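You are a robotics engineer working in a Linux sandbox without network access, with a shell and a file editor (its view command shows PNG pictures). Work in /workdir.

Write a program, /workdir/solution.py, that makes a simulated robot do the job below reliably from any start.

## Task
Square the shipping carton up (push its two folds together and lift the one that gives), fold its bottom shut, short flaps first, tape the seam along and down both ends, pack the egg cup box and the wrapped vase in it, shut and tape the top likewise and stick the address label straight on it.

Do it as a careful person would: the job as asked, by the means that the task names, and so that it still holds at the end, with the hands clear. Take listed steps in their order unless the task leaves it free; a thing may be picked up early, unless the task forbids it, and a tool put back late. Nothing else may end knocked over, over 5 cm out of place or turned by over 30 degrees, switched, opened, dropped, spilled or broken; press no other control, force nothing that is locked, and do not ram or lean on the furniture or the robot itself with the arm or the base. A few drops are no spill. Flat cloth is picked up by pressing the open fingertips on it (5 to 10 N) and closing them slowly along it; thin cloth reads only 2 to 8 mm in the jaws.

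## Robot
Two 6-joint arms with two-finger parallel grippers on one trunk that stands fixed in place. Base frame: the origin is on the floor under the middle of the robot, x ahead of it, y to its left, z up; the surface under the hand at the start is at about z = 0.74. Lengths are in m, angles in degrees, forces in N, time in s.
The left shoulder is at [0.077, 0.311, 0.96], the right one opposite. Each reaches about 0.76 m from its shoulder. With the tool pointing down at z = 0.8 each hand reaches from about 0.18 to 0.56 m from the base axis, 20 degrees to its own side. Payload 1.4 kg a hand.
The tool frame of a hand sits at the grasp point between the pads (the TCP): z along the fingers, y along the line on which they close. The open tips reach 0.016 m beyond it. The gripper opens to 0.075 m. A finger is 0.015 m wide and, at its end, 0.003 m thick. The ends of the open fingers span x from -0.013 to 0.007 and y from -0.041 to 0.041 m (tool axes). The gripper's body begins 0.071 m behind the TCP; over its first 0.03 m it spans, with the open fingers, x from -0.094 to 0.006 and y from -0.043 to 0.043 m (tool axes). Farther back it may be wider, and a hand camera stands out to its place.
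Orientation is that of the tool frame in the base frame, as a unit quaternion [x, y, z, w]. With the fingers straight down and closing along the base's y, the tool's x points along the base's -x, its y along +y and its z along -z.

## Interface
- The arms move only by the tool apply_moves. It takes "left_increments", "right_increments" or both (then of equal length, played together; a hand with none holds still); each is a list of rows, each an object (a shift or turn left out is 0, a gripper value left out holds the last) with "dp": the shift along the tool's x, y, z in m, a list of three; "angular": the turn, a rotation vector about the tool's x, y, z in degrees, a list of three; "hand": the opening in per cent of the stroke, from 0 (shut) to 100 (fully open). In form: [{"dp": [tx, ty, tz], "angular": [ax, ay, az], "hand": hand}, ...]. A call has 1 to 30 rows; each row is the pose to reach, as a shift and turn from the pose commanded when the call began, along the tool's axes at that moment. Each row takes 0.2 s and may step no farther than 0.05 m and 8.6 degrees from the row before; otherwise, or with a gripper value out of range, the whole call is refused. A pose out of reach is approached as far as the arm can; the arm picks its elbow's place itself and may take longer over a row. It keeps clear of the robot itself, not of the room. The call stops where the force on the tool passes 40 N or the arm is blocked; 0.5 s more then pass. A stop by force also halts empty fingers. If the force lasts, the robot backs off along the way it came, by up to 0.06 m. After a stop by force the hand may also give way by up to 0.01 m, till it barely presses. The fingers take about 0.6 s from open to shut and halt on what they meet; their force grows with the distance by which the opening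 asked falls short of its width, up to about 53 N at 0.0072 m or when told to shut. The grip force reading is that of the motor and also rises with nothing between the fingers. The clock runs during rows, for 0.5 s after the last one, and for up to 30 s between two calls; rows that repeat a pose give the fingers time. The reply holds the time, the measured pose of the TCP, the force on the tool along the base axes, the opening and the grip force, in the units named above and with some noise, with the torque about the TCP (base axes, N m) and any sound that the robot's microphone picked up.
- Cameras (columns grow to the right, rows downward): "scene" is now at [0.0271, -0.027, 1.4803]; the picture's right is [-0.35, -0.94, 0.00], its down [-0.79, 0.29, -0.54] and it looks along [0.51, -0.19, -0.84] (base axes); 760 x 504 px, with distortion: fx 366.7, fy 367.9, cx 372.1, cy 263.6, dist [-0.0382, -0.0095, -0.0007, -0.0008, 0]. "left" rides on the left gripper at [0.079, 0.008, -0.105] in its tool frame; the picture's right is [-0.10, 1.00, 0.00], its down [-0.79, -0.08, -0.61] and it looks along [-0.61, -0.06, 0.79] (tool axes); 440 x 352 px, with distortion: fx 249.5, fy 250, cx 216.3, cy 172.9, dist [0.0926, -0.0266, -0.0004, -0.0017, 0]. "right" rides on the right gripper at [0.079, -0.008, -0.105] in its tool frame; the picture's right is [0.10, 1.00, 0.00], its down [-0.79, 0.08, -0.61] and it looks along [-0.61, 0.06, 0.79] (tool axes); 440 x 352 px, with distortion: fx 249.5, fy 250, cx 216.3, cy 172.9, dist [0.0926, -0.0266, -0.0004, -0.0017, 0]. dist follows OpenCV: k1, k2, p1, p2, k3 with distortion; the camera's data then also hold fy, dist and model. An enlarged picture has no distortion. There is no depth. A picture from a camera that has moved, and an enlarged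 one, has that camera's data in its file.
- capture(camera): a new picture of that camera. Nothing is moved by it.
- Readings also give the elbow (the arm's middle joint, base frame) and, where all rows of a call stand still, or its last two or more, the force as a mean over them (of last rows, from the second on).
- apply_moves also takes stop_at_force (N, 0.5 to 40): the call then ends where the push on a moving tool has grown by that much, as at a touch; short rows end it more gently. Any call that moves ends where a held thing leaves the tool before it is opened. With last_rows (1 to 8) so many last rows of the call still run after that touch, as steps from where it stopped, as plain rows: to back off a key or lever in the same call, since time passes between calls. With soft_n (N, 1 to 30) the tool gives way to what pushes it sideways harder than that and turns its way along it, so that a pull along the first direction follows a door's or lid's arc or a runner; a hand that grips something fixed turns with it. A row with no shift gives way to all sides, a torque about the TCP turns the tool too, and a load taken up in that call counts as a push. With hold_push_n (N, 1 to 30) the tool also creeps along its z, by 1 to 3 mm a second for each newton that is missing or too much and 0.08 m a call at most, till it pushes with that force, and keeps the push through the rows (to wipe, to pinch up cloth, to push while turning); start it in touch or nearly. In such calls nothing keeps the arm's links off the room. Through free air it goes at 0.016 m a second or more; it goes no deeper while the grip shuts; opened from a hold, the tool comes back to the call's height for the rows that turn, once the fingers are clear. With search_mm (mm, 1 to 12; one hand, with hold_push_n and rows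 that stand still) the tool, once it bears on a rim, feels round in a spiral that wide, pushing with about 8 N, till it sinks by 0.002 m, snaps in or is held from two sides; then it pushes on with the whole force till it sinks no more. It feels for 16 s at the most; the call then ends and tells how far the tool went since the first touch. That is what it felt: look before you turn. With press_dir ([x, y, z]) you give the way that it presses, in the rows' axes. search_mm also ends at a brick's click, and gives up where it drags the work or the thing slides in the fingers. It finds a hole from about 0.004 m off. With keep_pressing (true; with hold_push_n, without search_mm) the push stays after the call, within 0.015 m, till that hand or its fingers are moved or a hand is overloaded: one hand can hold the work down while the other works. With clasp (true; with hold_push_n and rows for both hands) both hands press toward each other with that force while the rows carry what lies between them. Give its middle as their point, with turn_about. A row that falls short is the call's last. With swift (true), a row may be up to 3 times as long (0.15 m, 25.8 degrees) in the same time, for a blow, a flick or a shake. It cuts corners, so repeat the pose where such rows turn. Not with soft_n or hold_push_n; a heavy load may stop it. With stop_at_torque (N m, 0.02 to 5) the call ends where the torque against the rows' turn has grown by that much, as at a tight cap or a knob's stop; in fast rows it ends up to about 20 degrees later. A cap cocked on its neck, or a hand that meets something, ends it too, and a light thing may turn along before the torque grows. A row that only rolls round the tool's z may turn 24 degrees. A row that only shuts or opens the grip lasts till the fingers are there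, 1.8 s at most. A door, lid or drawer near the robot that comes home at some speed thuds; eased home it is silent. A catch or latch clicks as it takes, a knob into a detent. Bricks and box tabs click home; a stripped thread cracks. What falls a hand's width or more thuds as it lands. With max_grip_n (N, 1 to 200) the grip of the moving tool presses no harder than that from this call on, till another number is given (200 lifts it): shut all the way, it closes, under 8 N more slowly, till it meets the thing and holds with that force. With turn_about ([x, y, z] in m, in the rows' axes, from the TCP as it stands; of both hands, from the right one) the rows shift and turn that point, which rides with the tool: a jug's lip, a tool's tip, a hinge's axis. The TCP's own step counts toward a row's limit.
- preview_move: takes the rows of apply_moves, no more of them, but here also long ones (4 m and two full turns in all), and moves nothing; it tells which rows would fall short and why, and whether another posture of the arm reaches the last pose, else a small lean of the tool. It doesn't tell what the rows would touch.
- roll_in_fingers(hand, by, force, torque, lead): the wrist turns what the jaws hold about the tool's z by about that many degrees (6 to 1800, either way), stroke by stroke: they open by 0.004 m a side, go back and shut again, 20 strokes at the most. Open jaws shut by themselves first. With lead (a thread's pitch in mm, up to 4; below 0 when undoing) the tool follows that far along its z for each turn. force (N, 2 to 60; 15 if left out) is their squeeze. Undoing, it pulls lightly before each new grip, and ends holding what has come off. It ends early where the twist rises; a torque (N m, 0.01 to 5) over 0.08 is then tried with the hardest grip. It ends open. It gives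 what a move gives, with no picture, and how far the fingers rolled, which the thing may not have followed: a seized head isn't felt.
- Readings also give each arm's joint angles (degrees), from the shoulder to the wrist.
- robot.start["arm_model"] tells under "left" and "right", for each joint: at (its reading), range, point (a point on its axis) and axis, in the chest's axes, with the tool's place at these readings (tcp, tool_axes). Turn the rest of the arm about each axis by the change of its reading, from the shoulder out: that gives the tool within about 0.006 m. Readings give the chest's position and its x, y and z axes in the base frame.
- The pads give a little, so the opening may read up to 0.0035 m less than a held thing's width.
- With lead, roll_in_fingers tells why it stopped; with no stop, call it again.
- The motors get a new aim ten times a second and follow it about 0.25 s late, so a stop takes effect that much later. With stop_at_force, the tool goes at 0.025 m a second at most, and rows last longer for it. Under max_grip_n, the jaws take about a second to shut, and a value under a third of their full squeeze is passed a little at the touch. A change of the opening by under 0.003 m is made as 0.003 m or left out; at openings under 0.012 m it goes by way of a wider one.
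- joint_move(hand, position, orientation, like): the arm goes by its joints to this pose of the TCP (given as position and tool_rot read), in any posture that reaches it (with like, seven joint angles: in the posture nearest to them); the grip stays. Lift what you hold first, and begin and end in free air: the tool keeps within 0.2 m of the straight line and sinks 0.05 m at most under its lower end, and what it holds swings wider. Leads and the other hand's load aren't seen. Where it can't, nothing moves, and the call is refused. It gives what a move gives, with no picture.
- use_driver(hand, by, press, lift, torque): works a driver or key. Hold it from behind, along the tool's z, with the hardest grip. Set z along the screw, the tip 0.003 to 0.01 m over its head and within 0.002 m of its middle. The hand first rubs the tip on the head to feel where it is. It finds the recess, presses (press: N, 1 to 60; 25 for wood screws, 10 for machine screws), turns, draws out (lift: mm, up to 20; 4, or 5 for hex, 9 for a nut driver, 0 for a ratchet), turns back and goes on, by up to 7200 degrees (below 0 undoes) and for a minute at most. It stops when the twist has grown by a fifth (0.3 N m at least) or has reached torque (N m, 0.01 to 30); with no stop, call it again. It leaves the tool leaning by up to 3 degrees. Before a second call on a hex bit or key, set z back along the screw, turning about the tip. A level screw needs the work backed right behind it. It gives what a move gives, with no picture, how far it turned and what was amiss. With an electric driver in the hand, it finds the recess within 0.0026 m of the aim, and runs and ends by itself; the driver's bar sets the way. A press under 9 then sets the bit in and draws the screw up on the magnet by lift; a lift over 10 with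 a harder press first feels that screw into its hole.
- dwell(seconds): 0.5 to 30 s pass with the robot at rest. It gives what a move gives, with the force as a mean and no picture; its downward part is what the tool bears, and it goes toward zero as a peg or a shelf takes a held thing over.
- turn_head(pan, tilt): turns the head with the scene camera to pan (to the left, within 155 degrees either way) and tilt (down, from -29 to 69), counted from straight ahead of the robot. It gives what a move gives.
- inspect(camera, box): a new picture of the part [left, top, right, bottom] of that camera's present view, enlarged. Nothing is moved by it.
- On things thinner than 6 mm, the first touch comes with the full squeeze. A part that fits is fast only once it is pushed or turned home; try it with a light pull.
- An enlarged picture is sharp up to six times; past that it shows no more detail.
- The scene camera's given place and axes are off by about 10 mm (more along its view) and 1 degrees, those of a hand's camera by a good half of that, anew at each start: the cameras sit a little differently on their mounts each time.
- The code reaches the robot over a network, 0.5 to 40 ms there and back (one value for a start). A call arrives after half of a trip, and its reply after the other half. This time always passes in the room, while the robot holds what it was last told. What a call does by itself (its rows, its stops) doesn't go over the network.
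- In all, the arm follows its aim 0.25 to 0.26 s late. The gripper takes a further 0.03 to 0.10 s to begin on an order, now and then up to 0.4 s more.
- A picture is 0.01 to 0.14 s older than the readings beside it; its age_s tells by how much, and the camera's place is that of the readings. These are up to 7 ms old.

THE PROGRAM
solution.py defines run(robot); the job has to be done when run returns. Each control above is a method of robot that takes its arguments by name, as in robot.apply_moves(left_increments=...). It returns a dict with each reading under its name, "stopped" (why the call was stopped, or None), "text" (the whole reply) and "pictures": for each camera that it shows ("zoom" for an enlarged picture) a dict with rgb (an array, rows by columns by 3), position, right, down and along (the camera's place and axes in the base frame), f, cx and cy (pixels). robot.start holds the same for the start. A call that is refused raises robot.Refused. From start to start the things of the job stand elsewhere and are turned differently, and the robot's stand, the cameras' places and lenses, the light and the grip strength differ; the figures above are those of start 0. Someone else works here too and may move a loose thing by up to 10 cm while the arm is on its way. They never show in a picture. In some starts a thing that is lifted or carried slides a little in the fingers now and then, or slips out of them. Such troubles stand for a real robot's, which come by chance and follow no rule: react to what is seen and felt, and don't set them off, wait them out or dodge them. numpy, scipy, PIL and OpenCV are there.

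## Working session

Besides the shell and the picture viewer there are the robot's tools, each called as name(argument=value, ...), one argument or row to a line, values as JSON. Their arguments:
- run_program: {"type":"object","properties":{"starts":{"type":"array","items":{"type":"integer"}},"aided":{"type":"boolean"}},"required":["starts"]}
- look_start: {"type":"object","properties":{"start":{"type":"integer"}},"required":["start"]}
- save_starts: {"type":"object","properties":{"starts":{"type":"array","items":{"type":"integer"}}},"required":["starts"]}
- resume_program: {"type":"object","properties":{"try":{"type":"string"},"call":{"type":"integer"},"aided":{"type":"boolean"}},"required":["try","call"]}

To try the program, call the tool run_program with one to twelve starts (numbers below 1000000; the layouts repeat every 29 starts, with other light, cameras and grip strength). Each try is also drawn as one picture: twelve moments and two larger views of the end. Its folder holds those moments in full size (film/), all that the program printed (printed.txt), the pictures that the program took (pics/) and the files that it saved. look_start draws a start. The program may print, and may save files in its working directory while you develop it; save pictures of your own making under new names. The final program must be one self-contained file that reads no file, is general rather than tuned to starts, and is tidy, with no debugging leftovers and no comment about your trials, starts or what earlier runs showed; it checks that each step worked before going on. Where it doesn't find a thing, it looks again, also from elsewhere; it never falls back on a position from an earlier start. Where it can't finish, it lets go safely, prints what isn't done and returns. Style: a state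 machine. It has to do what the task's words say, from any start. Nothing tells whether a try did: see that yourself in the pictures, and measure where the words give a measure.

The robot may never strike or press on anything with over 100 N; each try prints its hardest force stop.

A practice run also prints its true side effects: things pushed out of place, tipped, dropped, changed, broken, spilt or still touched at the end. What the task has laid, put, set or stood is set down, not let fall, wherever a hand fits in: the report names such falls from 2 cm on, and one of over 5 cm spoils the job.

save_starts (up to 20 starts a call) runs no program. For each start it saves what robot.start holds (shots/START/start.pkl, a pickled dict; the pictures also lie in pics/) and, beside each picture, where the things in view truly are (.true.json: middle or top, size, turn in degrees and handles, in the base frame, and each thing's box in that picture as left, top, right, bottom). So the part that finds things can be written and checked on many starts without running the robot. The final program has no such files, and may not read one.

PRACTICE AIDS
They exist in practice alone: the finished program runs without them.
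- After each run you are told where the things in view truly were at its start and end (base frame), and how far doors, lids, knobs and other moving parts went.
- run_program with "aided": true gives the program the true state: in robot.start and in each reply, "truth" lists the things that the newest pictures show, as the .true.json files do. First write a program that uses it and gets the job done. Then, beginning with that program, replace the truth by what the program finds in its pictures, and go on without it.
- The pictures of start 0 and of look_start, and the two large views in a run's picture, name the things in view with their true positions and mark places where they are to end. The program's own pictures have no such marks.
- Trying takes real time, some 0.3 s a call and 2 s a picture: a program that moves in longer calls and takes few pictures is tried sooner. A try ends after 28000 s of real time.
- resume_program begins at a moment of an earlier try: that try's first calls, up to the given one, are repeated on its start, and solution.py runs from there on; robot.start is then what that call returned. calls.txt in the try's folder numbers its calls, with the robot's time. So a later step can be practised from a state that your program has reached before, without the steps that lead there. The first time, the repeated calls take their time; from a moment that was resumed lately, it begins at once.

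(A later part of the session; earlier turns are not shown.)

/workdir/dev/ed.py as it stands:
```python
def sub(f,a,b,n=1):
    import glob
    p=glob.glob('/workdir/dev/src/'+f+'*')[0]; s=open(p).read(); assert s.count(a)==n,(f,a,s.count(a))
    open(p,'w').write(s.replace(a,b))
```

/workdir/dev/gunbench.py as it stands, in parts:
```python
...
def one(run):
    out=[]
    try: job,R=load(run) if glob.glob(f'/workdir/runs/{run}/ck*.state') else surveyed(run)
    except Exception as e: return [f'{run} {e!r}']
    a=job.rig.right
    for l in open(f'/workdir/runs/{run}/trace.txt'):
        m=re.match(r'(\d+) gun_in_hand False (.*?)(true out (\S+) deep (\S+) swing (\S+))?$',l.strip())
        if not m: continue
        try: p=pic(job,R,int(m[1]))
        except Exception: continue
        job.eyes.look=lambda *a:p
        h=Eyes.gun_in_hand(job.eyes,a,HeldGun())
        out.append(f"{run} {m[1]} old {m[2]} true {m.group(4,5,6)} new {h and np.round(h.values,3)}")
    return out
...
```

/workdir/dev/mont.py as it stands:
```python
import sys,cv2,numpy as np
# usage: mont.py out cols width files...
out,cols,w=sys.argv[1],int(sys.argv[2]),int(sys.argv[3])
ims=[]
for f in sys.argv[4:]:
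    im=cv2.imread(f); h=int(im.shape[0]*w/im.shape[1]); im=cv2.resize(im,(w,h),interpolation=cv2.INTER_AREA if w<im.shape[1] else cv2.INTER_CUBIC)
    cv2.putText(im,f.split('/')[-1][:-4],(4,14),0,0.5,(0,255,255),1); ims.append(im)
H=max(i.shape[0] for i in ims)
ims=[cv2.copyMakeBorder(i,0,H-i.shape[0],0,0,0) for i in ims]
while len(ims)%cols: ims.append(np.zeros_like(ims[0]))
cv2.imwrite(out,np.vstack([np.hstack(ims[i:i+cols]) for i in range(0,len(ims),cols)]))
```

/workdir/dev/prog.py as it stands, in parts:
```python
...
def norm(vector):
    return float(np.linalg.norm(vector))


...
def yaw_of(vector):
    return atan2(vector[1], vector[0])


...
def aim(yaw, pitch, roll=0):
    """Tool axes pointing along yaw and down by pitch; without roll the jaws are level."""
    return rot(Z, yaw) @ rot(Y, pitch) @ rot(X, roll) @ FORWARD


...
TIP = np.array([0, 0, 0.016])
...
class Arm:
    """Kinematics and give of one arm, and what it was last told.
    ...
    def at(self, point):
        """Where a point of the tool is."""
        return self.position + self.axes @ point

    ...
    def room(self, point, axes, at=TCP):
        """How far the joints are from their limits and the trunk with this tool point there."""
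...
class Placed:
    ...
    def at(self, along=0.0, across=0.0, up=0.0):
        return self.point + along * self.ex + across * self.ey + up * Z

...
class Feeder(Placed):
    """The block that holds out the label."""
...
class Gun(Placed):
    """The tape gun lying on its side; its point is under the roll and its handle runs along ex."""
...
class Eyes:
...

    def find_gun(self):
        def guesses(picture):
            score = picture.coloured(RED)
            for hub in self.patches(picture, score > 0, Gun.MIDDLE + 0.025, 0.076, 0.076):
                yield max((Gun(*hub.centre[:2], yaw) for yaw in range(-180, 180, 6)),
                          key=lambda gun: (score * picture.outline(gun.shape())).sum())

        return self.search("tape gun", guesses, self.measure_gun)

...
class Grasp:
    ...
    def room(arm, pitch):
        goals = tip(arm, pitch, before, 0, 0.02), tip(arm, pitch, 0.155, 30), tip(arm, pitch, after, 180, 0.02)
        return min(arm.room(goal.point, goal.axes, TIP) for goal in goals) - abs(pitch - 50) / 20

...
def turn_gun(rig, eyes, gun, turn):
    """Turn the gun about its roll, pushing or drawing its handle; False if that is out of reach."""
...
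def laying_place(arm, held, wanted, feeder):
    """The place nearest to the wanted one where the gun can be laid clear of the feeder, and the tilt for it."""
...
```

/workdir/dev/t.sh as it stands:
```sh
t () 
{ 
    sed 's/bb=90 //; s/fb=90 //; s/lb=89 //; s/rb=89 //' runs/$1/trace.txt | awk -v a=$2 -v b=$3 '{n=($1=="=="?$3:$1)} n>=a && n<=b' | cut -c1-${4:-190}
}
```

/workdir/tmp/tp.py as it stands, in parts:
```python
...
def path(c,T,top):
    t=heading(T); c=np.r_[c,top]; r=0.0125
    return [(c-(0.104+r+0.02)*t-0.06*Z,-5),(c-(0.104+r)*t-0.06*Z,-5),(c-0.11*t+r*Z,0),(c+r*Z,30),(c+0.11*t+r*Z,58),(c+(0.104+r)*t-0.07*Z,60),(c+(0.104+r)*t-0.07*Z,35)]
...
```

```bash
cd /workdir; for k in 14 23 3 22; do echo "-- $k"; grep -E "find_gun|gun_in_hand|^== (REACH|TIDY|LAY)" runs/130_start$k/trace.txt | grep -v "^==" | cut -c1-100 | tr '\n' ';' | sed 's/find_gun//g; s/gun_in_hand False//g; s/err//g'; echo; done; . dev/t.sh; t 130_start14 294 400 125 | grep -v "look_at\|find_gun\|measure"
```

```text
-- 14
35  ([0.777, -0.264], -63)  [-3.0, -2.0] -0.3;297  ([0.777, -0.264], -63)  [-3.0, -2.0] -0.3;313  ([0.739, -0.259], -74)  [-3.0, -1.0] -0.1;328  ([0.736, -0.256], -78)  [-3.0, -0.0] -0.6;344  ([0.735, -0.255], -78)  [-3.0, -1.0] -0.5;357  ([0.734, -0.254], -80)  [-3.0, -0.0] -0.8;371  ([0.734, -0.254], -80)  [-4.0, -1.0] -0.2;386  ([0.732, -0.253], -82)  [-4.0, -1.0] -0.6;400  ([0.732, -0.252], -82)  [-4.0, -1.0] -0.4;413  ([0.731, -0.251], -84)  [-3.0, 0.0] -0.7;426  ([0.727, -0.247], -90)  [-3.0, 0.0] -0.9;442  ([0.725, -0.245], -93)  [-3.0, -0.0] -0.3;457  ([0.672, -0.242], -96)  [-3.0, 1.0] -0.0;473  [ 0.094 -0.014  2.347]true out 0.094 deep -0.009 swing 3;485  [ 0.1   -0.011  2.603]true out 0.095 deep -0.007 swing 3;554  [ 0.092 -0.016  2.107]true out 0.093 deep -0.011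 swing 3;758  ([0.679, -0.232], -102)  [-3.0, 1.0] -1.0;777  [ 0.093 -0.014  1.778]true out 0.092 deep -0.009 swing 2;787  [ 0.1   -0.01   1.968]true out 0.093 deep -0.007 swing 3;853  [ 0.091 -0.016  1.706]true out 0.091 deep -0.010 swing 2;940  ([0.669, -0.269], -72)  [-4.0, -0.0] -0.2;954  ([0.745, -0.266], -74)  [-4.0, -1.0] 0.1;969  ([0.787, -0.258], -74)  [-3.0, -1.0] -0.7;
-- 23
35  ([0.687, -0.258], -82)  [-9.0, 5.0] -0.3;265  ([0.687, -0.258], -82)  [-9.0, 5.0] -0.3;278  ([0.679, -0.249], -93)  [-9.0, 4.0] -0.4;291  ([0.659, -0.248], -96)  [-7.0, 5.0] -0.7;310  [ 0.097 -0.011 -2.18 ]true out 0.097 deep -0.009 swing -2;321  [ 0.103 -0.01  -2.835]true out 0.098 deep -0.009 swing -3;386  [ 0.096 -0.012 -2.119]true out 0.098 deep -0.010 swing -2;604  ([0.683, -0.241], -94)  [-8.0, 5.0] -0.1;617  ([0.663, -0.239], -96)  [-7.0, 5.0] -0.0;637  [ 0.097 -0.01  -0.628]true out 0.098 deep -0.008 swing -1;646  [ 0.108 -0.008 -0.914]true out 0.099 deep -0.008 swing -0;711  [ 0.097 -0.011 -0.485]true out 0.098 deep -0.010 swing -1;801  ([0.681, -0.257], -87)  [-9.0, 5.0] -0.6;
-- 3
35  ([0.646, -0.347], -71)  [-6.0, -1.0] -0.7;240  ([0.646, -0.346], -71)  [-6.0, -0.0] -0.8;253  ([0.638, -0.33], -92)  [-5.0, -1.0] -0.7;269  [ 0.097 -0.013  2.313]true out 0.099 deep -0.010 swing 2;280  [ 0.103 -0.009  2.731]true out 0.099 deep -0.008 swing 3;346  [ 0.097 -0.012  2.567]true out 0.099 deep -0.010 swing 2;563  ([0.638, -0.326], -96)  [-5.0, -1.0] -0.3;579  [ 0.097 -0.011 -3.377]true out 0.100 deep -0.009 swing -4;588  [ 0.106 -0.008 -3.431]true out 0.100 deep -0.007 swing -3;650  [ 0.101 -0.011 -3.32 ]true out 0.100 deep -0.009 swing -4;739  ([0.658, -0.345], -91)  [-6.0, 0.0] -0.1;751  ([0.659, -0.34], -90)  [-6.0, -1.0] -0.2;
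-- 22
35  ([0.774, -0.317], -85)  [-6.0, 4.0] 0.1;277  ([0.774, -0.317], -85)  [-6.0, 4.0] 0.1;290  ([0.718, -0.305], -103)  [-5.0, 4.0] -0.5;305  ([0.676, -0.298], -102)  [-5.0, 4.0] -0.1;323  [ 0.095 -0.014  3.306]true out 0.092 deep -0.010 swing 4;334  [ 0.102 -0.009  3.854]true out 0.093 deep -0.007 swing 4;397  [ 0.093 -0.015  3.16 ]true out 0.092 deep -0.011 swing 3;582  ([0.673, -0.291], -105)  [-5.0, 4.0] -0.0;601  [ 0.095 -0.014  0.603]true out 0.092 deep -0.010 swing 1;610  [ 0.106 -0.008  0.809]true out 0.093 deep -0.007 swing 1;670  [ 0.094 -0.016  0.552]true out 0.092 deep -0.011 swing 1;758  ([0.697, -0.312], -93)  [-6.0, 4.0] -0.7;772  ([0.765, -0.316], -96)  [-6.0, 4.0] -0.6;
== REACH_GUN 294
299 draw_gun:1772 | r [0.758,-0.293,0.863] d[-8,0,-11] r2 F[-3,1,0] w0.0
301 draw_gun:1774 | r [0.791,-0.296,0.821] d[-3,-3,2] r1 F[-5,1,0] w0.0
302 draw_gun:1775 | r [0.78,-0.293,0.831] d[-1,0,3] r1 F[-5,0,1] w0.0
303 draw_gun:1775 | r [0.779,-0.293,0.823] d[-2,0,-5] r1 F[-4,0,0] w0.0
304 draw_gun:1775 | r [0.782,-0.292,0.824] d[1,1,-4] r1 F[2,0,-2] w0.0
305 draw_gun:1776 | r [0.808,-0.292,0.794] d[2,0,0] r1 F[-3,0,3] w0.0
306 draw_gun:1778 | r [0.739,-0.291,0.796] d[6,5,2] r2 F[4,1,3] w0.0
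307 draw_gun:1780 | r [0.705,-0.289,0.871] d[7,6,-3] r1 F[2,0,0] w0.0
308 draw_gun:1781 | r [0.331,-0.359,1.005] d[1,1,5] r1 F[0,0,1] w0.0
== REACH_GUN 310
315 draw_gun:1772 | r [0.753,-0.35,0.853] d[-9,-2,-12] r2 F[-3,1,0] w0.0
317 draw_gun:1774 | r [0.786,-0.353,0.81] d[-3,-4,0] r1 F[-5,1,1] w0.0
318 draw_gun:1775 | r [0.773,-0.35,0.819] d[-3,-1,-1] r1 F[-5,1,0] w0.0
319 draw_gun:1775 | r [0.776,-0.349,0.82] d[0,0,0] r0 F[-4,1,1] w0.0
320 draw_gun:1776 | r [0.802,-0.349,0.788] d[0,2,3] r0 F[-1,-1,3] w0.0
321 draw_gun:1778 | r [0.739,-0.343,0.746] d[-13,9,-39] r6 F[3,-1,-2] w0.0
322 draw_gun:1780 | r [0.718,-0.343,0.855] d[1,7,-10] r2 F[2,-1,1] w0.0
323 draw_gun:1781 | r [0.33,-0.36,1.003] d[0,0,3] r1 F[1,0,2] w0.0
== REACH_GUN 325
330 draw_gun:1772 | r [0.748,-0.348,0.857] d[-5,0,-8] r2 F[-4,0,0] w0.0
332 draw_gun:1774 | r [0.779,-0.353,0.812] d[-1,-3,2] r1 F[-4,1,0] w0.0
333 draw_gun:1775 | r [0.767,-0.348,0.824] d[-1,0,4] r0 F[-2,0,1] w0.0
334 draw_gun:1775 | r [0.766,-0.346,0.816] d[-1,3,-5] r1 F[-5,0,1] w0.0
335 draw_gun:1775 | r [0.765,-0.347,0.807] d[-3,2,-13] r1 F[3,0,-1] w0.0
336 draw_gun:1776 | r [0.796,-0.352,0.788] d[3,-1,3] r1 F[-3,0,2] w0.0
337 draw_gun:1778 | r [0.739,-0.348,0.757] d[-10,3,-28] r4 F[4,0,-2] w0.0
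338 draw_gun:1780 | r [0.715,-0.344,0.855] d[1,4,-10] r1 F[3,-1,0] w0.0
339 draw_gun:1781 | r [0.331,-0.358,1.003] d[1,2,3] r1 F[1,0,1] w0.0
== REACH_GUN 341
346 draw_gun:1772 | r [0.744,-0.346,0.862] d[-6,2,-3] r1 F[-4,0,1] w0.0
348 draw_gun:1774 | r [0.778,-0.352,0.811] d[0,-2,1] r1 F[-4,0,0] w0.0
349 draw_gun:1776 | r [0.789,-0.353,0.788] d[-1,-2,3] r1 F[-5,0,2] w0.0
350 draw_gun:1778 | r [0.731,-0.348,0.749] d[-17,3,-36] r5 F[4,0,-1] w0.0
351 draw_gun:1780 | r [0.715,-0.345,0.86] d[2,3,-5] r0 F[2,0,0] w0.0
352 draw_gun:1781 | r [0.333,-0.358,1.005] d[3,2,5] r1 F[1,0,1] w0.0
== REACH_GUN 354
359 draw_gun:1772 | r [0.742,-0.347,0.856] d[-5,2,-9] r2 F[-4,1,0] w0.0
361 draw_gun:1774 | r [0.775,-0.353,0.814] d[0,-2,4] r1 F[-5,1,0] w0.0
362 draw_gun:1775 | r [0.76,-0.349,0.82] d[-2,0,-1] r1 F[-5,1,0] w0.0
363 draw_gun:1776 | r [0.787,-0.352,0.787] d[0,0,2] r0 F[0,0,2] w0.0
364 draw_gun:1778 | r [0.728,-0.345,0.745] d[-19,6,-40] r6 F[4,-1,0] w0.0
365 draw_gun:1780 | r [0.711,-0.341,0.853] d[-1,7,-12] r2 F[3,0,-1] w0.0
366 draw_gun:1781 | r [0.333,-0.36,1.004] d[3,0,4] r1 F[0,0,1] w0.0
== REACH_GUN 368
373 draw_gun:1772 | r [0.741,-0.348,0.857] d[-5,1,-8] r2 F[-4,0,-1] w0.0
375 draw_gun:1774 | r [0.77,-0.351,0.808] d[-4,-1,-2] r0 F[-5,1,0] w0.0
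376 draw_gun:1775 | r [0.761,-0.35,0.826] d[0,-1,5] r0 F[-4,2,1] w0.0
377 draw_gun:1775 | r [0.762,-0.349,0.822] d[1,0,1] r0 F[-2,-1,2] w0.0
378 draw_gun:1776 | r [0.787,-0.35,0.787] d[1,2,2] r1 F[-1,0,2] w0.0
379 draw_gun:1778 | r [0.733,-0.343,0.745] d[-14,7,-40] r6 F[3,-1,-2] w0.0
380 draw_gun:1780 | r [0.716,-0.345,0.856] d[4,3,-9] r1 F[3,0,-1] w0.0
381 draw_gun:1781 | r [0.329,-0.358,1.004] d[-1,2,4] r1 F[1,0,1] w0.0
== REACH_GUN 383
388 draw_gun:1772 | r [0.737,-0.347,0.862] d[-5,1,-3] r2 F[-3,0,-1] w0.0
390 draw_gun:1774 | r [0.771,-0.353,0.815] d[1,-3,5] r1 F[-4,0,1] w0.0
391 draw_gun:1775 | r [0.757,-0.35,0.823] d[-1,0,2] r0 F[-5,0,1] w0.0
392 draw_gun:1776 | r [0.783,-0.352,0.787] d[0,0,2] r1 F[-3,0,2] w0.0
393 draw_gun:1778 | r [0.726,-0.346,0.747] d[-19,5,-38] r6 F[3,-1,0] w0.0
394 draw_gun:1780 | r [0.709,-0.344,0.854] d[-2,3,-11] r1 F[3,0,0] w0.0
395 draw_gun:1781 | r [0.33,-0.36,1.006] d[0,0,6] r1 F[2,0,0] w0.0
== REACH_GUN 397
```

```bash
cd /workdir; python3 dev/mont.py tmp/c.png 4 480 runs/130_start*/s*_end.png
```

```text
(no output)
```

View /workdir/tmp/c.png

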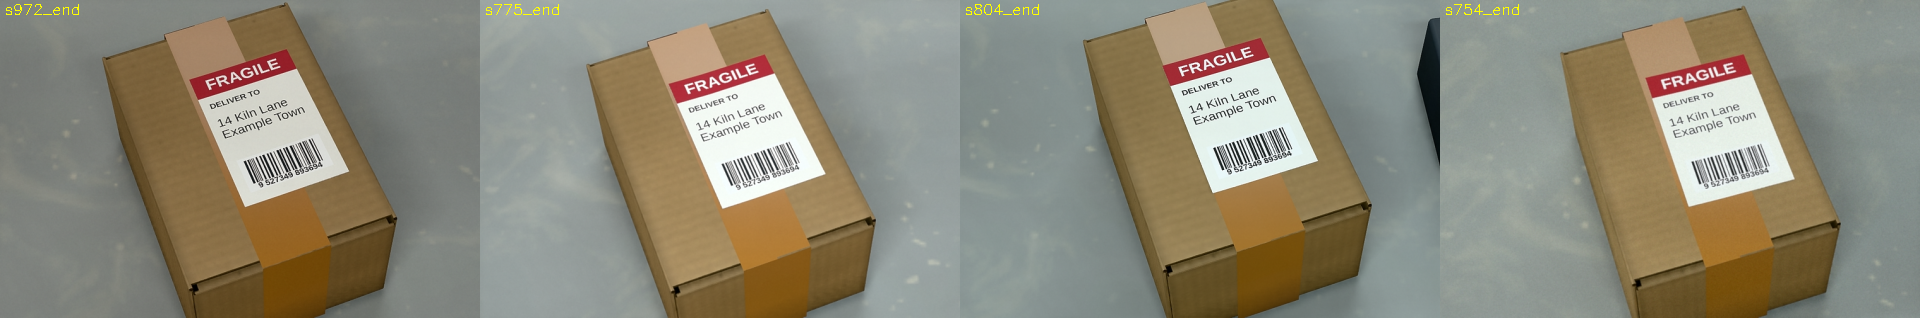

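```bash
cd /workdir; . dev/t.sh; t 130_start3 240 250 125 | grep "draw_gun:177[68]"; t 130_start23 266 290 125 | grep "draw_gun:177[68]";  t 130_start22 278 305 125 | grep "draw_gun:177[68]"; t 130_start14 400 457 125 | grep "draw_gun:177[68]"; python3 - <<'E'
import sys; sys.path.insert(0,'dev')
from prog import *
R=Arm('right')
for g in (Gun(.646,-.346,-71),Gun(.687,-.258,-82),Gun(.739,-.259,-74),Gun(.731,-.251,-84),Gun(.727,-.247,-90)):
    s=g.at(.105,.035,.045); print([p for p in range(70,24,-5) if R.room(s,aim(yaw_of(s-R.base),p,90),TIP)>=4][:1])
E
t 130_start3 736 752 140; t 130_start14 39 60 130
```

```text
245 draw_gun:1776 | r [0.712,-0.436,0.787] d[-1,-3,2] r1 F[-3,1,3] w0.0
246 draw_gun:1778 | r [0.661,-0.436,0.789] d[8,0,4] r1 F[3,-1,1] w0.0
270 draw_gun:1776 | r [0.736,-0.361,0.788] d[0,-3,3] r1 F[-4,-1,1] w0.0
271 draw_gun:1778 | r [0.707,-0.36,0.789] d[6,-3,4] r2 F[5,-1,2] w0.0
283 draw_gun:1776 | r [0.708,-0.279,0.795] d[-2,-2,1] r1 F[-6,-1,4] w0.0
284 draw_gun:1778 | r [0.683,-0.281,0.796] d[6,-1,2] r2 F[3,0,2] w0.0
282 draw_gun:1776 | r [0.801,-0.35,0.796] d[-1,-2,2] r1 F[-5,0,4] w0.0
283 draw_gun:1778 | r [0.731,-0.345,0.797] d[3,1,3] r1 F[4,0,3] w0.0
297 draw_gun:1776 | r [0.744,-0.335,0.795] d[-2,0,1] r1 F[-6,0,4] w0.0
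298 draw_gun:1778 | r [0.7,-0.332,0.795] d[8,3,1] r2 F[4,-1,4] w0.0
405 draw_gun:1776 | r [0.781,-0.354,0.788] d[1,-3,3] r1 F[-4,1,2] w0.0
406 draw_gun:1778 | r [0.728,-0.348,0.748] d[-17,2,-37] r5 F[3,0,-1] w0.0
418 draw_gun:1776 | r [0.78,-0.354,0.788] d[2,-2,3] r1 F[0,0,3] w0.0
419 draw_gun:1778 | r [0.747,-0.352,0.782] d[3,-1,-3] r1 F[4,-1,1] w0.0
434 draw_gun:1776 | r [0.762,-0.351,0.787] d[0,1,2] r0 F[-4,0,2] w0.0
435 draw_gun:1778 | r [0.739,-0.348,0.78] d[1,2,-5] r0 F[5,-1,1] w0.0
449 draw_gun:1776 | r [0.755,-0.272,0.795] d[-1,0,1] r0 F[-4,0,2] w0.0
450 draw_gun:1778 | r [0.697,-0.274,0.795] d[4,3,1] r1 F[4,0,2] w0.0
[55]
[50]
[30]
[40]
[45]
== TIDY2 736
737 look_at_gun:2389 | r [0.211,-0.557,0.996] d[1,3,-4] r1 F[-1,2,-2] w23.6
739 measure_gun ([0.658, -0.345], -91) err [-6.0, 0.0] -0.1
739 find_gun ([0.658, -0.345], -91) err [-6.0, 0.0] -0.1
740 look_at_gun:2394 | r [0.33,-0.361,1.003] d[0,-1,3] r1 F[1,-1,1] w23.6
741 shove_gun:1793 | r [0.628,-0.47,0.859] d[-3,4,-3] r2 F[-3,2,0] w0.0
742 measure_gun ([0.666, -0.348], -91) err [2.0, -3.0] -0.1
743 shove_gun:1795 | r [0.648,-0.475,0.773] d[-2,0,1] r1 F[-4,1,0] w0.0
744 shove_gun:1797 | r [0.719,-0.477,0.788] d[8,-1,16] r2 F[-2,0,2] w0.0
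745 shove_gun:1798 | r [0.652,-0.469,0.87] d[2,3,-4] r1 F[4,-1,-1] w0.0
746 shove_gun:1799 | r [0.33,-0.36,1.004] d[0,0,4] r2 F[0,0,1] w0.0
== TIDY2 748
749 look_at_gun:2389 | r [0.209,-0.558,0.997] d[-1,2,-3] r1 F[-1,2,-2] w0.0
751 measure_gun ([0.659, -0.34], -90) err [-6.0, -1.0] -0.2
751 find_gun ([0.659, -0.34], -90) err [-6.0, -1.0] -0.2
752 look_at_gun:2394 | r [0.331,-0.361,1.003] d[1,-1,3] r1 F[1,0,1] w0.0
== CLEAR 39
40 seek:1305 | l [0.209,0.56,0.997] d[-1,0,-3] r1 F[0,-1,-2] w0.0
42 find_item ([0.432, 0.347], 32) egg cup box err [5.0, 3.0] -0.5
43 seek:1305 | l [0.209,0.561,0.997] d[-1,1,-3] r1 F[-1,-2,-1] w0.0
45 find_item ([0.584, 0.312], 166) wrapped vase err [4.0, 2.0] 0.6
46 take_hold:1323 | l [0.412,0.335,0.862] d[-3,-2,-3] r1 F[-3,-1,-2] w74.9
47 take_hold:1324 | l [0.415,0.336,0.881] d[0,-1,0] r0 F[-2,0,-1] w74.9
48 item_under ([0.427, 0.345], 32) egg cup box err [-0.0, 1.0] -0.2
49 take_hold:1337 | l [0.428,0.346,0.8] d[-2,0,0] r1 F[0,-1,1] w74.9
50 take_hold:1339 | l [0.432,0.348,0.784] d[3,1,29] r1 F[-1,-1,16] w74.9
51 recover:2253 | l [0.432,0.347,0.803] d[0,0,3] r0 F[0,0,6] w74.9 | r [0.21,-0.56,0.997] d[1,0,0] r0 F[0,0,0] w0.0
52 recover:2258 | l [0.432,0.347,0.803] d[0,0,3] r0 F[0,0,6] w74.9
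53 recover:2258 | l [0.431,0.347,0.838] d[-1,-1,-2] r0 F[-1,1,-2] w74.9
54 recover:2258 | r [0.205,-0.551,1.033] d[1,0,0] r1 F[0,0,-1] w0.0
55 recover:2258 | l [0.433,0.347,0.927] d[1,0,-3] r0 F[0,0,-2] w74.9
56 recover:2258 | l [0.327,0.36,1.003] d[-3,0,3] r1 F[1,-1,2] w74.9 | r [0.33,-0.358,1.002] d[0,2,2] r1 F[2,0,1] w0.0
== CLEAR 58
59 seek:1305 | l [0.207,0.559,0.996] d[-3,-1,-4] r1 F[0,-1,-2] w74.9
```

```bash
cd /workdir; python3 - <<'E'
import sys; sys.path.insert(0,'dev')
from ed import sub
sub('70','gun.at(0.13, 0.016, 0.032)','gun.at(0.13, 0.016, 0.021)')
sub('70','gun.at(0.105, 0.035, 0.045)','gun.at(0.105, 0.041, 0.04)')
sub('70','for pitch in range(50, 29, -5):\n        goal','for pitch in (60, 55, 50, 47):\n        goal')
sub('70','np.radians(-turn) * 0.085 * way','np.radians(-turn) * 0.11 * way')
sub('70','pushing or drawing its handle; False','pushing its handle or hooking it steeply; False')
sub('90','if norm(shift) < 0.03 and abs(turn) <= 20:','if norm(shift) < 0.033 and abs(turn) <= 23:')
sub('90','if abs(turn) > 20 and turn_gun(rig, eyes, gun, turn):','if abs(turn) > 23 and turn_gun(rig, eyes, gun, turn):')
sub('90','if turn < -20 or shift','if turn < -23 or shift')
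E
cat dev/src/40_vision.py dev/src/50_wares.py
```

```text
# -------------------------------------------------------------------------------------- vision

Colour = collections.namedtuple("Colour", "hue hue_range saturation value")
BROWN = Colour(34, 13, 0.25, 0.1)
PINK = Colour(352, 14, 0.2, 0.5)
MINT = Colour(112, 42, 0.055, 0.6)
RED = Colour(0, 16, 0.4, 0.3)
VIVID_RED = Colour(4, 16, 0.62, 0.4)

Fit = collections.namedtuple("Fit", "values fill spill")
Blob = collections.namedtuple("Blob", "centre yaw length width")


def ramp(values):
    return np.clip(values, -1, 1).astype(np.float32)


def disc(radius):
    return cv2.getStructuringElement(cv2.MORPH_ELLIPSE, (2 * int(radius) + 1,) * 2)


def table_grey(rgb):
    """The colour of the bare table in a picture that mostly shows it."""
    pixels = cv2.blur(rgb, (5, 5)).reshape(-1, 3).astype(float)
    high, low = pixels.max(1), pixels.min(1)
    return np.median(pixels[(high - low < 0.2 * high) & (high > 75) & (high < 245)], axis=0)


class Picture:
    """An undistorted picture with the place of its camera, in colours relative to the table's."""

    def __init__(self, shot, grey, arm=None):
        self.shape, self.arm, self.reading = shot["rgb"].shape[:2], arm, arm and arm.reading
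        self.lens = np.array([[shot["f"], 0, shot["cx"]], [0, shot["f"], shot["cy"]], [0, 0, 1]])
        self.given = shot["position"], np.column_stack([shot[name] for name in ("right", "down", "along")])
        self.place(np.zeros(6))
        smooth = cv2.GaussianBlur((shot["rgb"] / grey).astype(np.float32), (0, 0), 0.9)
        self.hue, self.saturation, self.value = cv2.split(cv2.cvtColor(smooth, cv2.COLOR_RGB2HSV))
        red, green, _ = cv2.split(cv2.blur(shot["rgb"], (3, 3)).astype(np.float32))
        self.glare, self.blush = (np.maximum(red, green) > 247) & (self.saturation < 0.3), red - green
        self.hidden = np.zeros(self.shape, bool)
        if arm:
            self.hidden = cv2.dilate(((self.black() > 0) & (self.value < 0.45)).astype(np.uint8), disc(2)) > 0

    def place(self, mount):
        """Correct the camera's given pose by its arm's errors and by a shift and turn on its mount."""
        position, axes = self.given
        if self.arm:
            true_position, true_axes = self.arm.true_pose(self.reading)
            turn = true_axes @ self.arm.read_pose(self.reading[1])[1].T
            position, axes = true_position + turn @ (position - self.reading[0]), turn @ axes
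        self.position = position + axes @ mount[:3]
        self.matrix = self.lens @ (axes @ turned(mount[3:])).T

    def project(self, points):
        pixels = (np.asarray(points) - self.position) @ self.matrix.T
        return pixels[..., :2] / np.maximum(pixels[..., 2:], 0.02)

    def on_plane(self, pixels, z):
        rays = np.insert(np.asarray(pixels, float), 2, 1, axis=-1) @ np.linalg.inv(self.matrix).T
        return self.position + rays * (z - self.position[2]) / np.minimum(rays[..., 2:], -1e-3)

    def scale(self, point):
        """Pixels per metre at this point."""
        return self.lens[0, 0] / max((point - self.position) @ self.matrix[2], 0.02)

    def sample(self, image, points):
        pixels = self.project(points).astype(np.float32).reshape(1, -1, 2)
        values = cv2.remap(image, pixels, None, cv2.INTER_LINEAR)
        return values.reshape(np.shape(points)[:-1])

    def outline(self, parts):
        """The mask of a shape made of convex parts, each given by its corners."""
        mask = np.zeros(self.shape, np.uint8)
        for part in parts:
            corners = np.clip(self.project(part) * 16, -2e5, 2e5).round().astype(np.int32)
            cv2.fillConvexPoly(mask, cv2.convexHull(corners), 1, shift=4)
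        return mask

    def hide(self, links):
        """Mark what these rods (end, end, radius) stand before."""
        mask = np.zeros(self.shape, np.uint8)
        for start, end, radius in links:
            for point in np.linspace(start, end, 12):
                if (point - self.position) @ self.matrix[2] > 0.1:
                    cv2.circle(mask, self.project(point).astype(int), int(radius * self.scale(point)), 1, -1)
        self.hidden |= mask > 0

    def borrow(self, matrix, mask):
        """A mask from another picture taken at the same place, as it lies in this one."""
        mapping = self.matrix @ np.linalg.inv(matrix)
        return cv2.warpPerspective(mask.astype(np.uint8), mapping, self.shape[::-1]) > 0

    def coloured(self, colour):
        """From 1 where the colour surely is to -1 where it surely is not; 0 where unseen."""
        off = np.abs(wrap(self.hue - colour.hue))
        score = ramp(np.minimum.reduce([3 - 3 * off / colour.hue_range,
                                        2 * self.saturation / colour.saturation - 2,
                                        5 * self.value / colour.value - 5]))
        score[self.black() > 0] = -0.3
        score[self.hidden] = 0
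        return score

    def black(self):
        return ramp(np.minimum((0.62 - self.value) / 0.1, (0.12 - self.saturation * self.value) / 0.04))

    def white(self):
        score = ramp(np.minimum((self.value - 1.24) / 0.1, (0.2 - self.saturation) / 0.08))
        score[self.hidden] = 0
        return score

    def blobs(self, mask, z):
        """The patches of a mask as rectangles on the level z."""
        outlines, _ = cv2.findContours(mask.astype(np.uint8), cv2.RETR_EXTERNAL, cv2.CHAIN_APPROX_NONE)
        for outline in (outline for outline in outlines if len(outline) > 20):
            points = self.on_plane(outline[:, 0], z)[:, :2].astype(np.float32)
            centre, sides, yaw = cv2.minAreaRect(points)
            yield Blob(at_height(centre, z), yaw + 90 * (sides[1] > sides[0]), max(sides), min(sides))

    def fit(self, score, shape, start, spread, prior=20):
        """The values for which shape(*values) best covers the score map.

        A value that is one spread from its start costs as much as `prior` square millimetres
        of mismatch.  Also tells how well the shape is filled and how much colour lies round it.
        """
        start, spread = np.asarray(start, float), np.asarray(spread, float)
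        scale = self.scale(np.vstack(shape(*start)).mean(0)) / 1000

        def cost(steps):
            covered = self.outline(shape(*(start + steps * spread)))
            return prior * steps @ steps - np.vdot(score, covered.astype(np.float32)) / scale ** 2

        steps = np.zeros(len(start))
        for size in (1.0, -0.4, 0.15):
            simplex = steps + size * np.vstack([np.zeros(len(start)), np.eye(len(start))])
            steps = minimize(cost, steps, method="Nelder-Mead", options={
                "initial_simplex": simplex, "xatol": 0.02, "fatol": 3, "maxfev": 70 * len(start)}).x
        values = start + steps * spread
        inside = self.outline(shape(*values))
        around = cv2.dilate(inside, disc(12 * scale + 2)) > cv2.dilate(inside, disc(3 * scale + 1))
        seen = score != 0
        return Fit(values, *((score[part] > 0).sum() / max((seen & part).sum(), 0.3 * part.sum(), 1)
                             for part in (inside > 0, around)))


def finger_offset(picture, arm):
    """By how many pixels the shut fingertips lie off their read place, or None if not seen."""
    def wedge(margin):
        return [[arm.at([x, y, z]) for z, xs, half in ((0.016 + margin, (-0.0035, 0.003), 0.003),
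                                                       (-0.006, (-0.019, 0.004), 0.008))
                 for x in (xs[0] - margin, xs[1] + margin) for y in (-half - margin, half + margin)]]

    finger, surround = picture.outline(wedge(0)), picture.outline(wedge(0.005))
    behind = picture.outline([[arm.at([x, y, z]) for x in (-0.03, 0.012) for y in (-0.015, 0.015)
                               for z in (-0.006, -0.02)]])
    rim = surround * (1 - finger) * (1 - behind)
    left, top, width, height = cv2.boundingRect(surround)
    if not rim.any():
        return None
    pattern = (finger / finger.sum() - rim / rim.sum())[top:top + height, left:left + width]
    match = cv2.matchTemplate(picture.black(), pattern.astype(np.float32), cv2.TM_CCORR)
    near = cv2.circle(np.zeros(match.shape, np.uint8), (left, top),
                      int((0.02 if picture.arm else 0.05) * picture.scale(arm.at(TIP))), 1, -1)
    _, best, _, place = cv2.minMaxLoc(match, near)
    return np.subtract(place, (left, top)) if best > 1.3 else None


# ------------------------------------------------------------------------- skills: calibrating

def calibrate(rig, eyes, flat):
    """Show the flat carton to each camera and the fingertips to the head; True if all agrees."""
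    sightings = Calibration(eyes, flat)
    sightings.add_carton(eyes.look(flat.centre, 0.65))
    for arm in rig.arms:
        for turn in (25, -35):
            yaw = yaw_of(flat.centre - arm.base) + turn * arm.side
            views = [Goal(at_height(flat.centre - back * heading(yaw), 0.99),
                          aim(yaw, atan2(0.35, back + 0.08) + 24), 0)
                     for back in (0.2, 0.26, 0.14, 0.32, 0.08, 0.38, 0.02)]
            rig.fly({arm: arm.first_in_reach(views)})
            picture = eyes.picture(arm)
            sightings.add_carton(picture)
            sightings.add_tip(picture, arm)
        rig.rest(arm)
    for spots in ([(0.45, 0.13, 0.97), (0.45, -0.11, 0.97)], [(0.36, 0.14, 0.86), (0.34, -0.07, 0.87)],
                  [(0.57, 0.14, 0.86), (0.56, -0.06, 0.87)], [(0.42, 0.48, 0.86), (0.52, -0.3, 0.95)]):
        rig.fly({arm: Goal(spot, aim(yaw_of(spot - arm.base) - 45 * arm.side, 20, 90 * arm.side), at=TIP)
                 for arm, spot in zip(rig.arms, spots)})
        for arm in rig.arms:
            sightings.add_tip(eyes.look(arm.at(TIP), 0.2), arm)
    agreed = sightings.solve()
    rig.wait(0.5)
    for arm in rig.arms:
        arm.stay()
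    rig.rest()
    return agreed


# ------------------------------------------------------------------------------ skills: the wares

class Grasp:
    """A grip across a ware: `along` from its middle, leaning back along it and tilted across it."""

    def __init__(self, ware, lean, tilt, along):
        self.ware, self.lean, self.tilt, self.along = ware, lean, tilt, along
        self.loose, self.firm = ware.size[1] + 0.014, abs(tilt) <= 20

    def goal(self, centre, yaw, up=0.0, width=None, tilt=None, down=0):
        """The hand's goal for the ware at this place; the lower fingertip keeps off the table."""
        tilt = self.tilt if tilt is None else tilt
        lowest = 0.005 + ((width or self.loose) / 2 + 0.003) * abs(sin(tilt)) + 0.007 * sin(self.lean)
        up += max(-0.008, lowest - self.ware.size[2] / 2)
        return Goal(centre + self.along * heading(yaw) + up * Z,
                    rot(heading(yaw), tilt) @ aim(yaw, 90 - self.lean), width, -down * Z, TIP)


def plan_grasp(arm, item):
    """The most upright grasp of the item that the arm reaches, and the yaw of the hand."""
    choices = itertools.product(range(0, 46, 5), range(-44, 45, 4), (0, -0.02, 0.02))
    for choice in sorted(choices, key=lambda choice: choice[0] + 3 * abs(choice[1]) + 700 * abs(choice[2])):
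        grasp = Grasp(item.ware, *choice)
        for yaw in sorted((item.yaw, item.yaw + 180), key=lambda yaw: abs(wrap(yaw))):
            goals = grasp.goal(item.centre, yaw), hover(grasp.goal(item.centre, yaw))
            if all(arm.room(goal.point, goal.axes, TIP) >= 4 for goal in goals):
                return grasp, yaw
    raise Trouble(f"the {item.ware.name} is out of reach")


def hover(goal, width=OPEN):
    return Goal(goal.point + goal.axes @ (0.02, 0, -0.11), goal.axes, width, at=TIP)


def seek(rig, eyes, ware):
    """Find a ware with the head's camera, or else with that of the left hand."""
    arm = rig.left
    rig.aside(arm)
    try:
        return eyes.find_item(ware)
    except Trouble:
        for spot in np.array([(0.27, 0.6, 1), (0.42, 0.47, 1), (0.45, 0.27, 1), (0.38, 0.05, 1)]):
            rig.fly({arm: Goal(spot, aim(yaw_of(spot - arm.base), 70), OPEN)})
            seen = eyes.item_under(arm, Item(ware, *spot[:2], 0))
            if seen:
                return seen
        raise


def take_hold(rig, eyes, item):
    """Close the left hand on the item, after checking from above it that it still lies there."""
    arm = rig.left
    rig.relax()
    for _ in range(4):
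        grasp, yaw = plan_grasp(arm, item)
        rig.fly({arm: hover(grasp.goal(item.centre, yaw))})
        rig.settle(arm)
        seen = eyes.item_under(arm, item)
        if not seen:
            seen = seek(rig, eyes, item.ware)
            rig.fly({arm: hover(grasp.goal(item.centre, yaw))})
        if norm(seen.point - item.point) < 0.015 and abs(wrap(seen.yaw - yaw, 180)) < 6:
            break
        item = seen
    else:
        raise Trouble(f"the {item.ware.name} keeps moving")
    centre = (item.centre + seen.centre) / 2
    above = grasp.goal(centre, yaw, width=OPEN)
    above.point = above.point - 0.045 * above.axes[:, 2]
    rig.move({arm: above}, speed=0.1)
    rig.settle(arm)
    rig.track({arm: grasp.goal(centre, yaw, width=OPEN)}, speed=0.05)
    if arm.lag() @ arm.axes[:, 2] > 0.015:
        raise Trouble(f"the fingers landed on the {item.ware.name}")
    rig.move({arm: grasp.goal(centre, yaw, width=grasp.loose)})
    rig.settle(arm)
    rig.jaws(arm, 0, force=20 if grasp.firm else 6)
    check_held(arm, item.ware)
    return grasp


def lift(rig, grasp):
    arm = rig.left
    arm.carry(1)
    rig.move({arm: hover(Goal(arm.aimed(TIP), arm.wanted[1]), None)}, speed=0.1)
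    check_held(arm, grasp.ware)


def draw_nearer(rig):
    """Slide what the left hand holds toward its shoulder and let go of it."""
    arm = rig.left
    way = unit((arm.base - arm.position) * (1, 1, 0))
    rig.track(*[{arm: Goal(arm.aimed() + far * way, push=0.7 * way - Z)} for far in (0.03, 0.06, 0.09)],
              speed=0.05, bearing=True)
    rig.jaws(arm, OPEN)
    rig.relax()
    rig.move({arm: hover(Goal(arm.aimed(TIP), arm.wanted[1]))}, speed=0.1)


def check_held(arm, ware):
    if not ware.size[2] - 0.008 < arm.width < OPEN - 0.004:
        raise Trouble(f"the {ware.name} is not in the hand")


def set_down(rig, grasp, place):
    """Lay the held ware on the table as `place` lies."""
    arm = rig.left

    def over(up, **more):
        return {arm: grasp.goal(place.centre, place.yaw, up, tilt=grasp.tilt / 2, **more)}

    rig.fly(over(0.09))
    check_held(arm, grasp.ware)
    rig.track(over(0.025), speed=0.1)
    arm.carry()
    rig.track(over(0, down=1), speed=0.04)
    rig.jaws(arm, OPEN)
    rig.move({arm: hover(over(0)[arm])}, speed=0.1)


def lay_in(rig, grasp, box, side):
    """Lay the held ware on the carton's floor, along the long wall on this side.

    The hand comes upright on the way down: only so does it fit between the short flaps.
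    """
    arm, (_, width, high) = rig.left, grasp.ware.size

    def over(up, forward=0):
        part = np.clip((0.2 - up) / 0.12, 0, 1)
        across = side * part * (0.06 - width / 2 - 0.15 * max(up - 0.025, 0))
        return {arm: Goal(box.at(0, across, 0.019 + high / 2 + up),
                          rot(box.ex, 11 * side * part) @ aim(box.yaw, 74 + 18 * part + forward))}

    rig.fly({arm: Goal([0.38, 0.38, 1.0], aim(box.yaw, 74))}, over(0.215))
    rig.settle(arm)
    check_held(arm, grasp.ware)
    for up in (0.14, 0.08, 0.05, 0.025, 0):
        rig.track(over(up), speed=0.08 if up > 0.06 else 0.04)
        if arm.lag()[2] < -0.012:
            break
    if arm.position[2] > TABLE + 0.1:
        raise Trouble(f"the {grasp.ware.name} does not go down into the carton")
    arm.carry()
    rig.move({arm: Goal(arm.aimed() - 0.004 * side * box.ey, width=arm.width + 0.011)}, max_grip_n=200)
    for forward in (0, 5, 8):
        rig.move(over(0.05, forward), speed=0.05)
        if arm.lag()[2] < 0.009:
            break
        rig.move(over(up, forward), speed=0.05)
    rig.move(over(0.08), over(0.14), over(0.19), speed=0.1)
```

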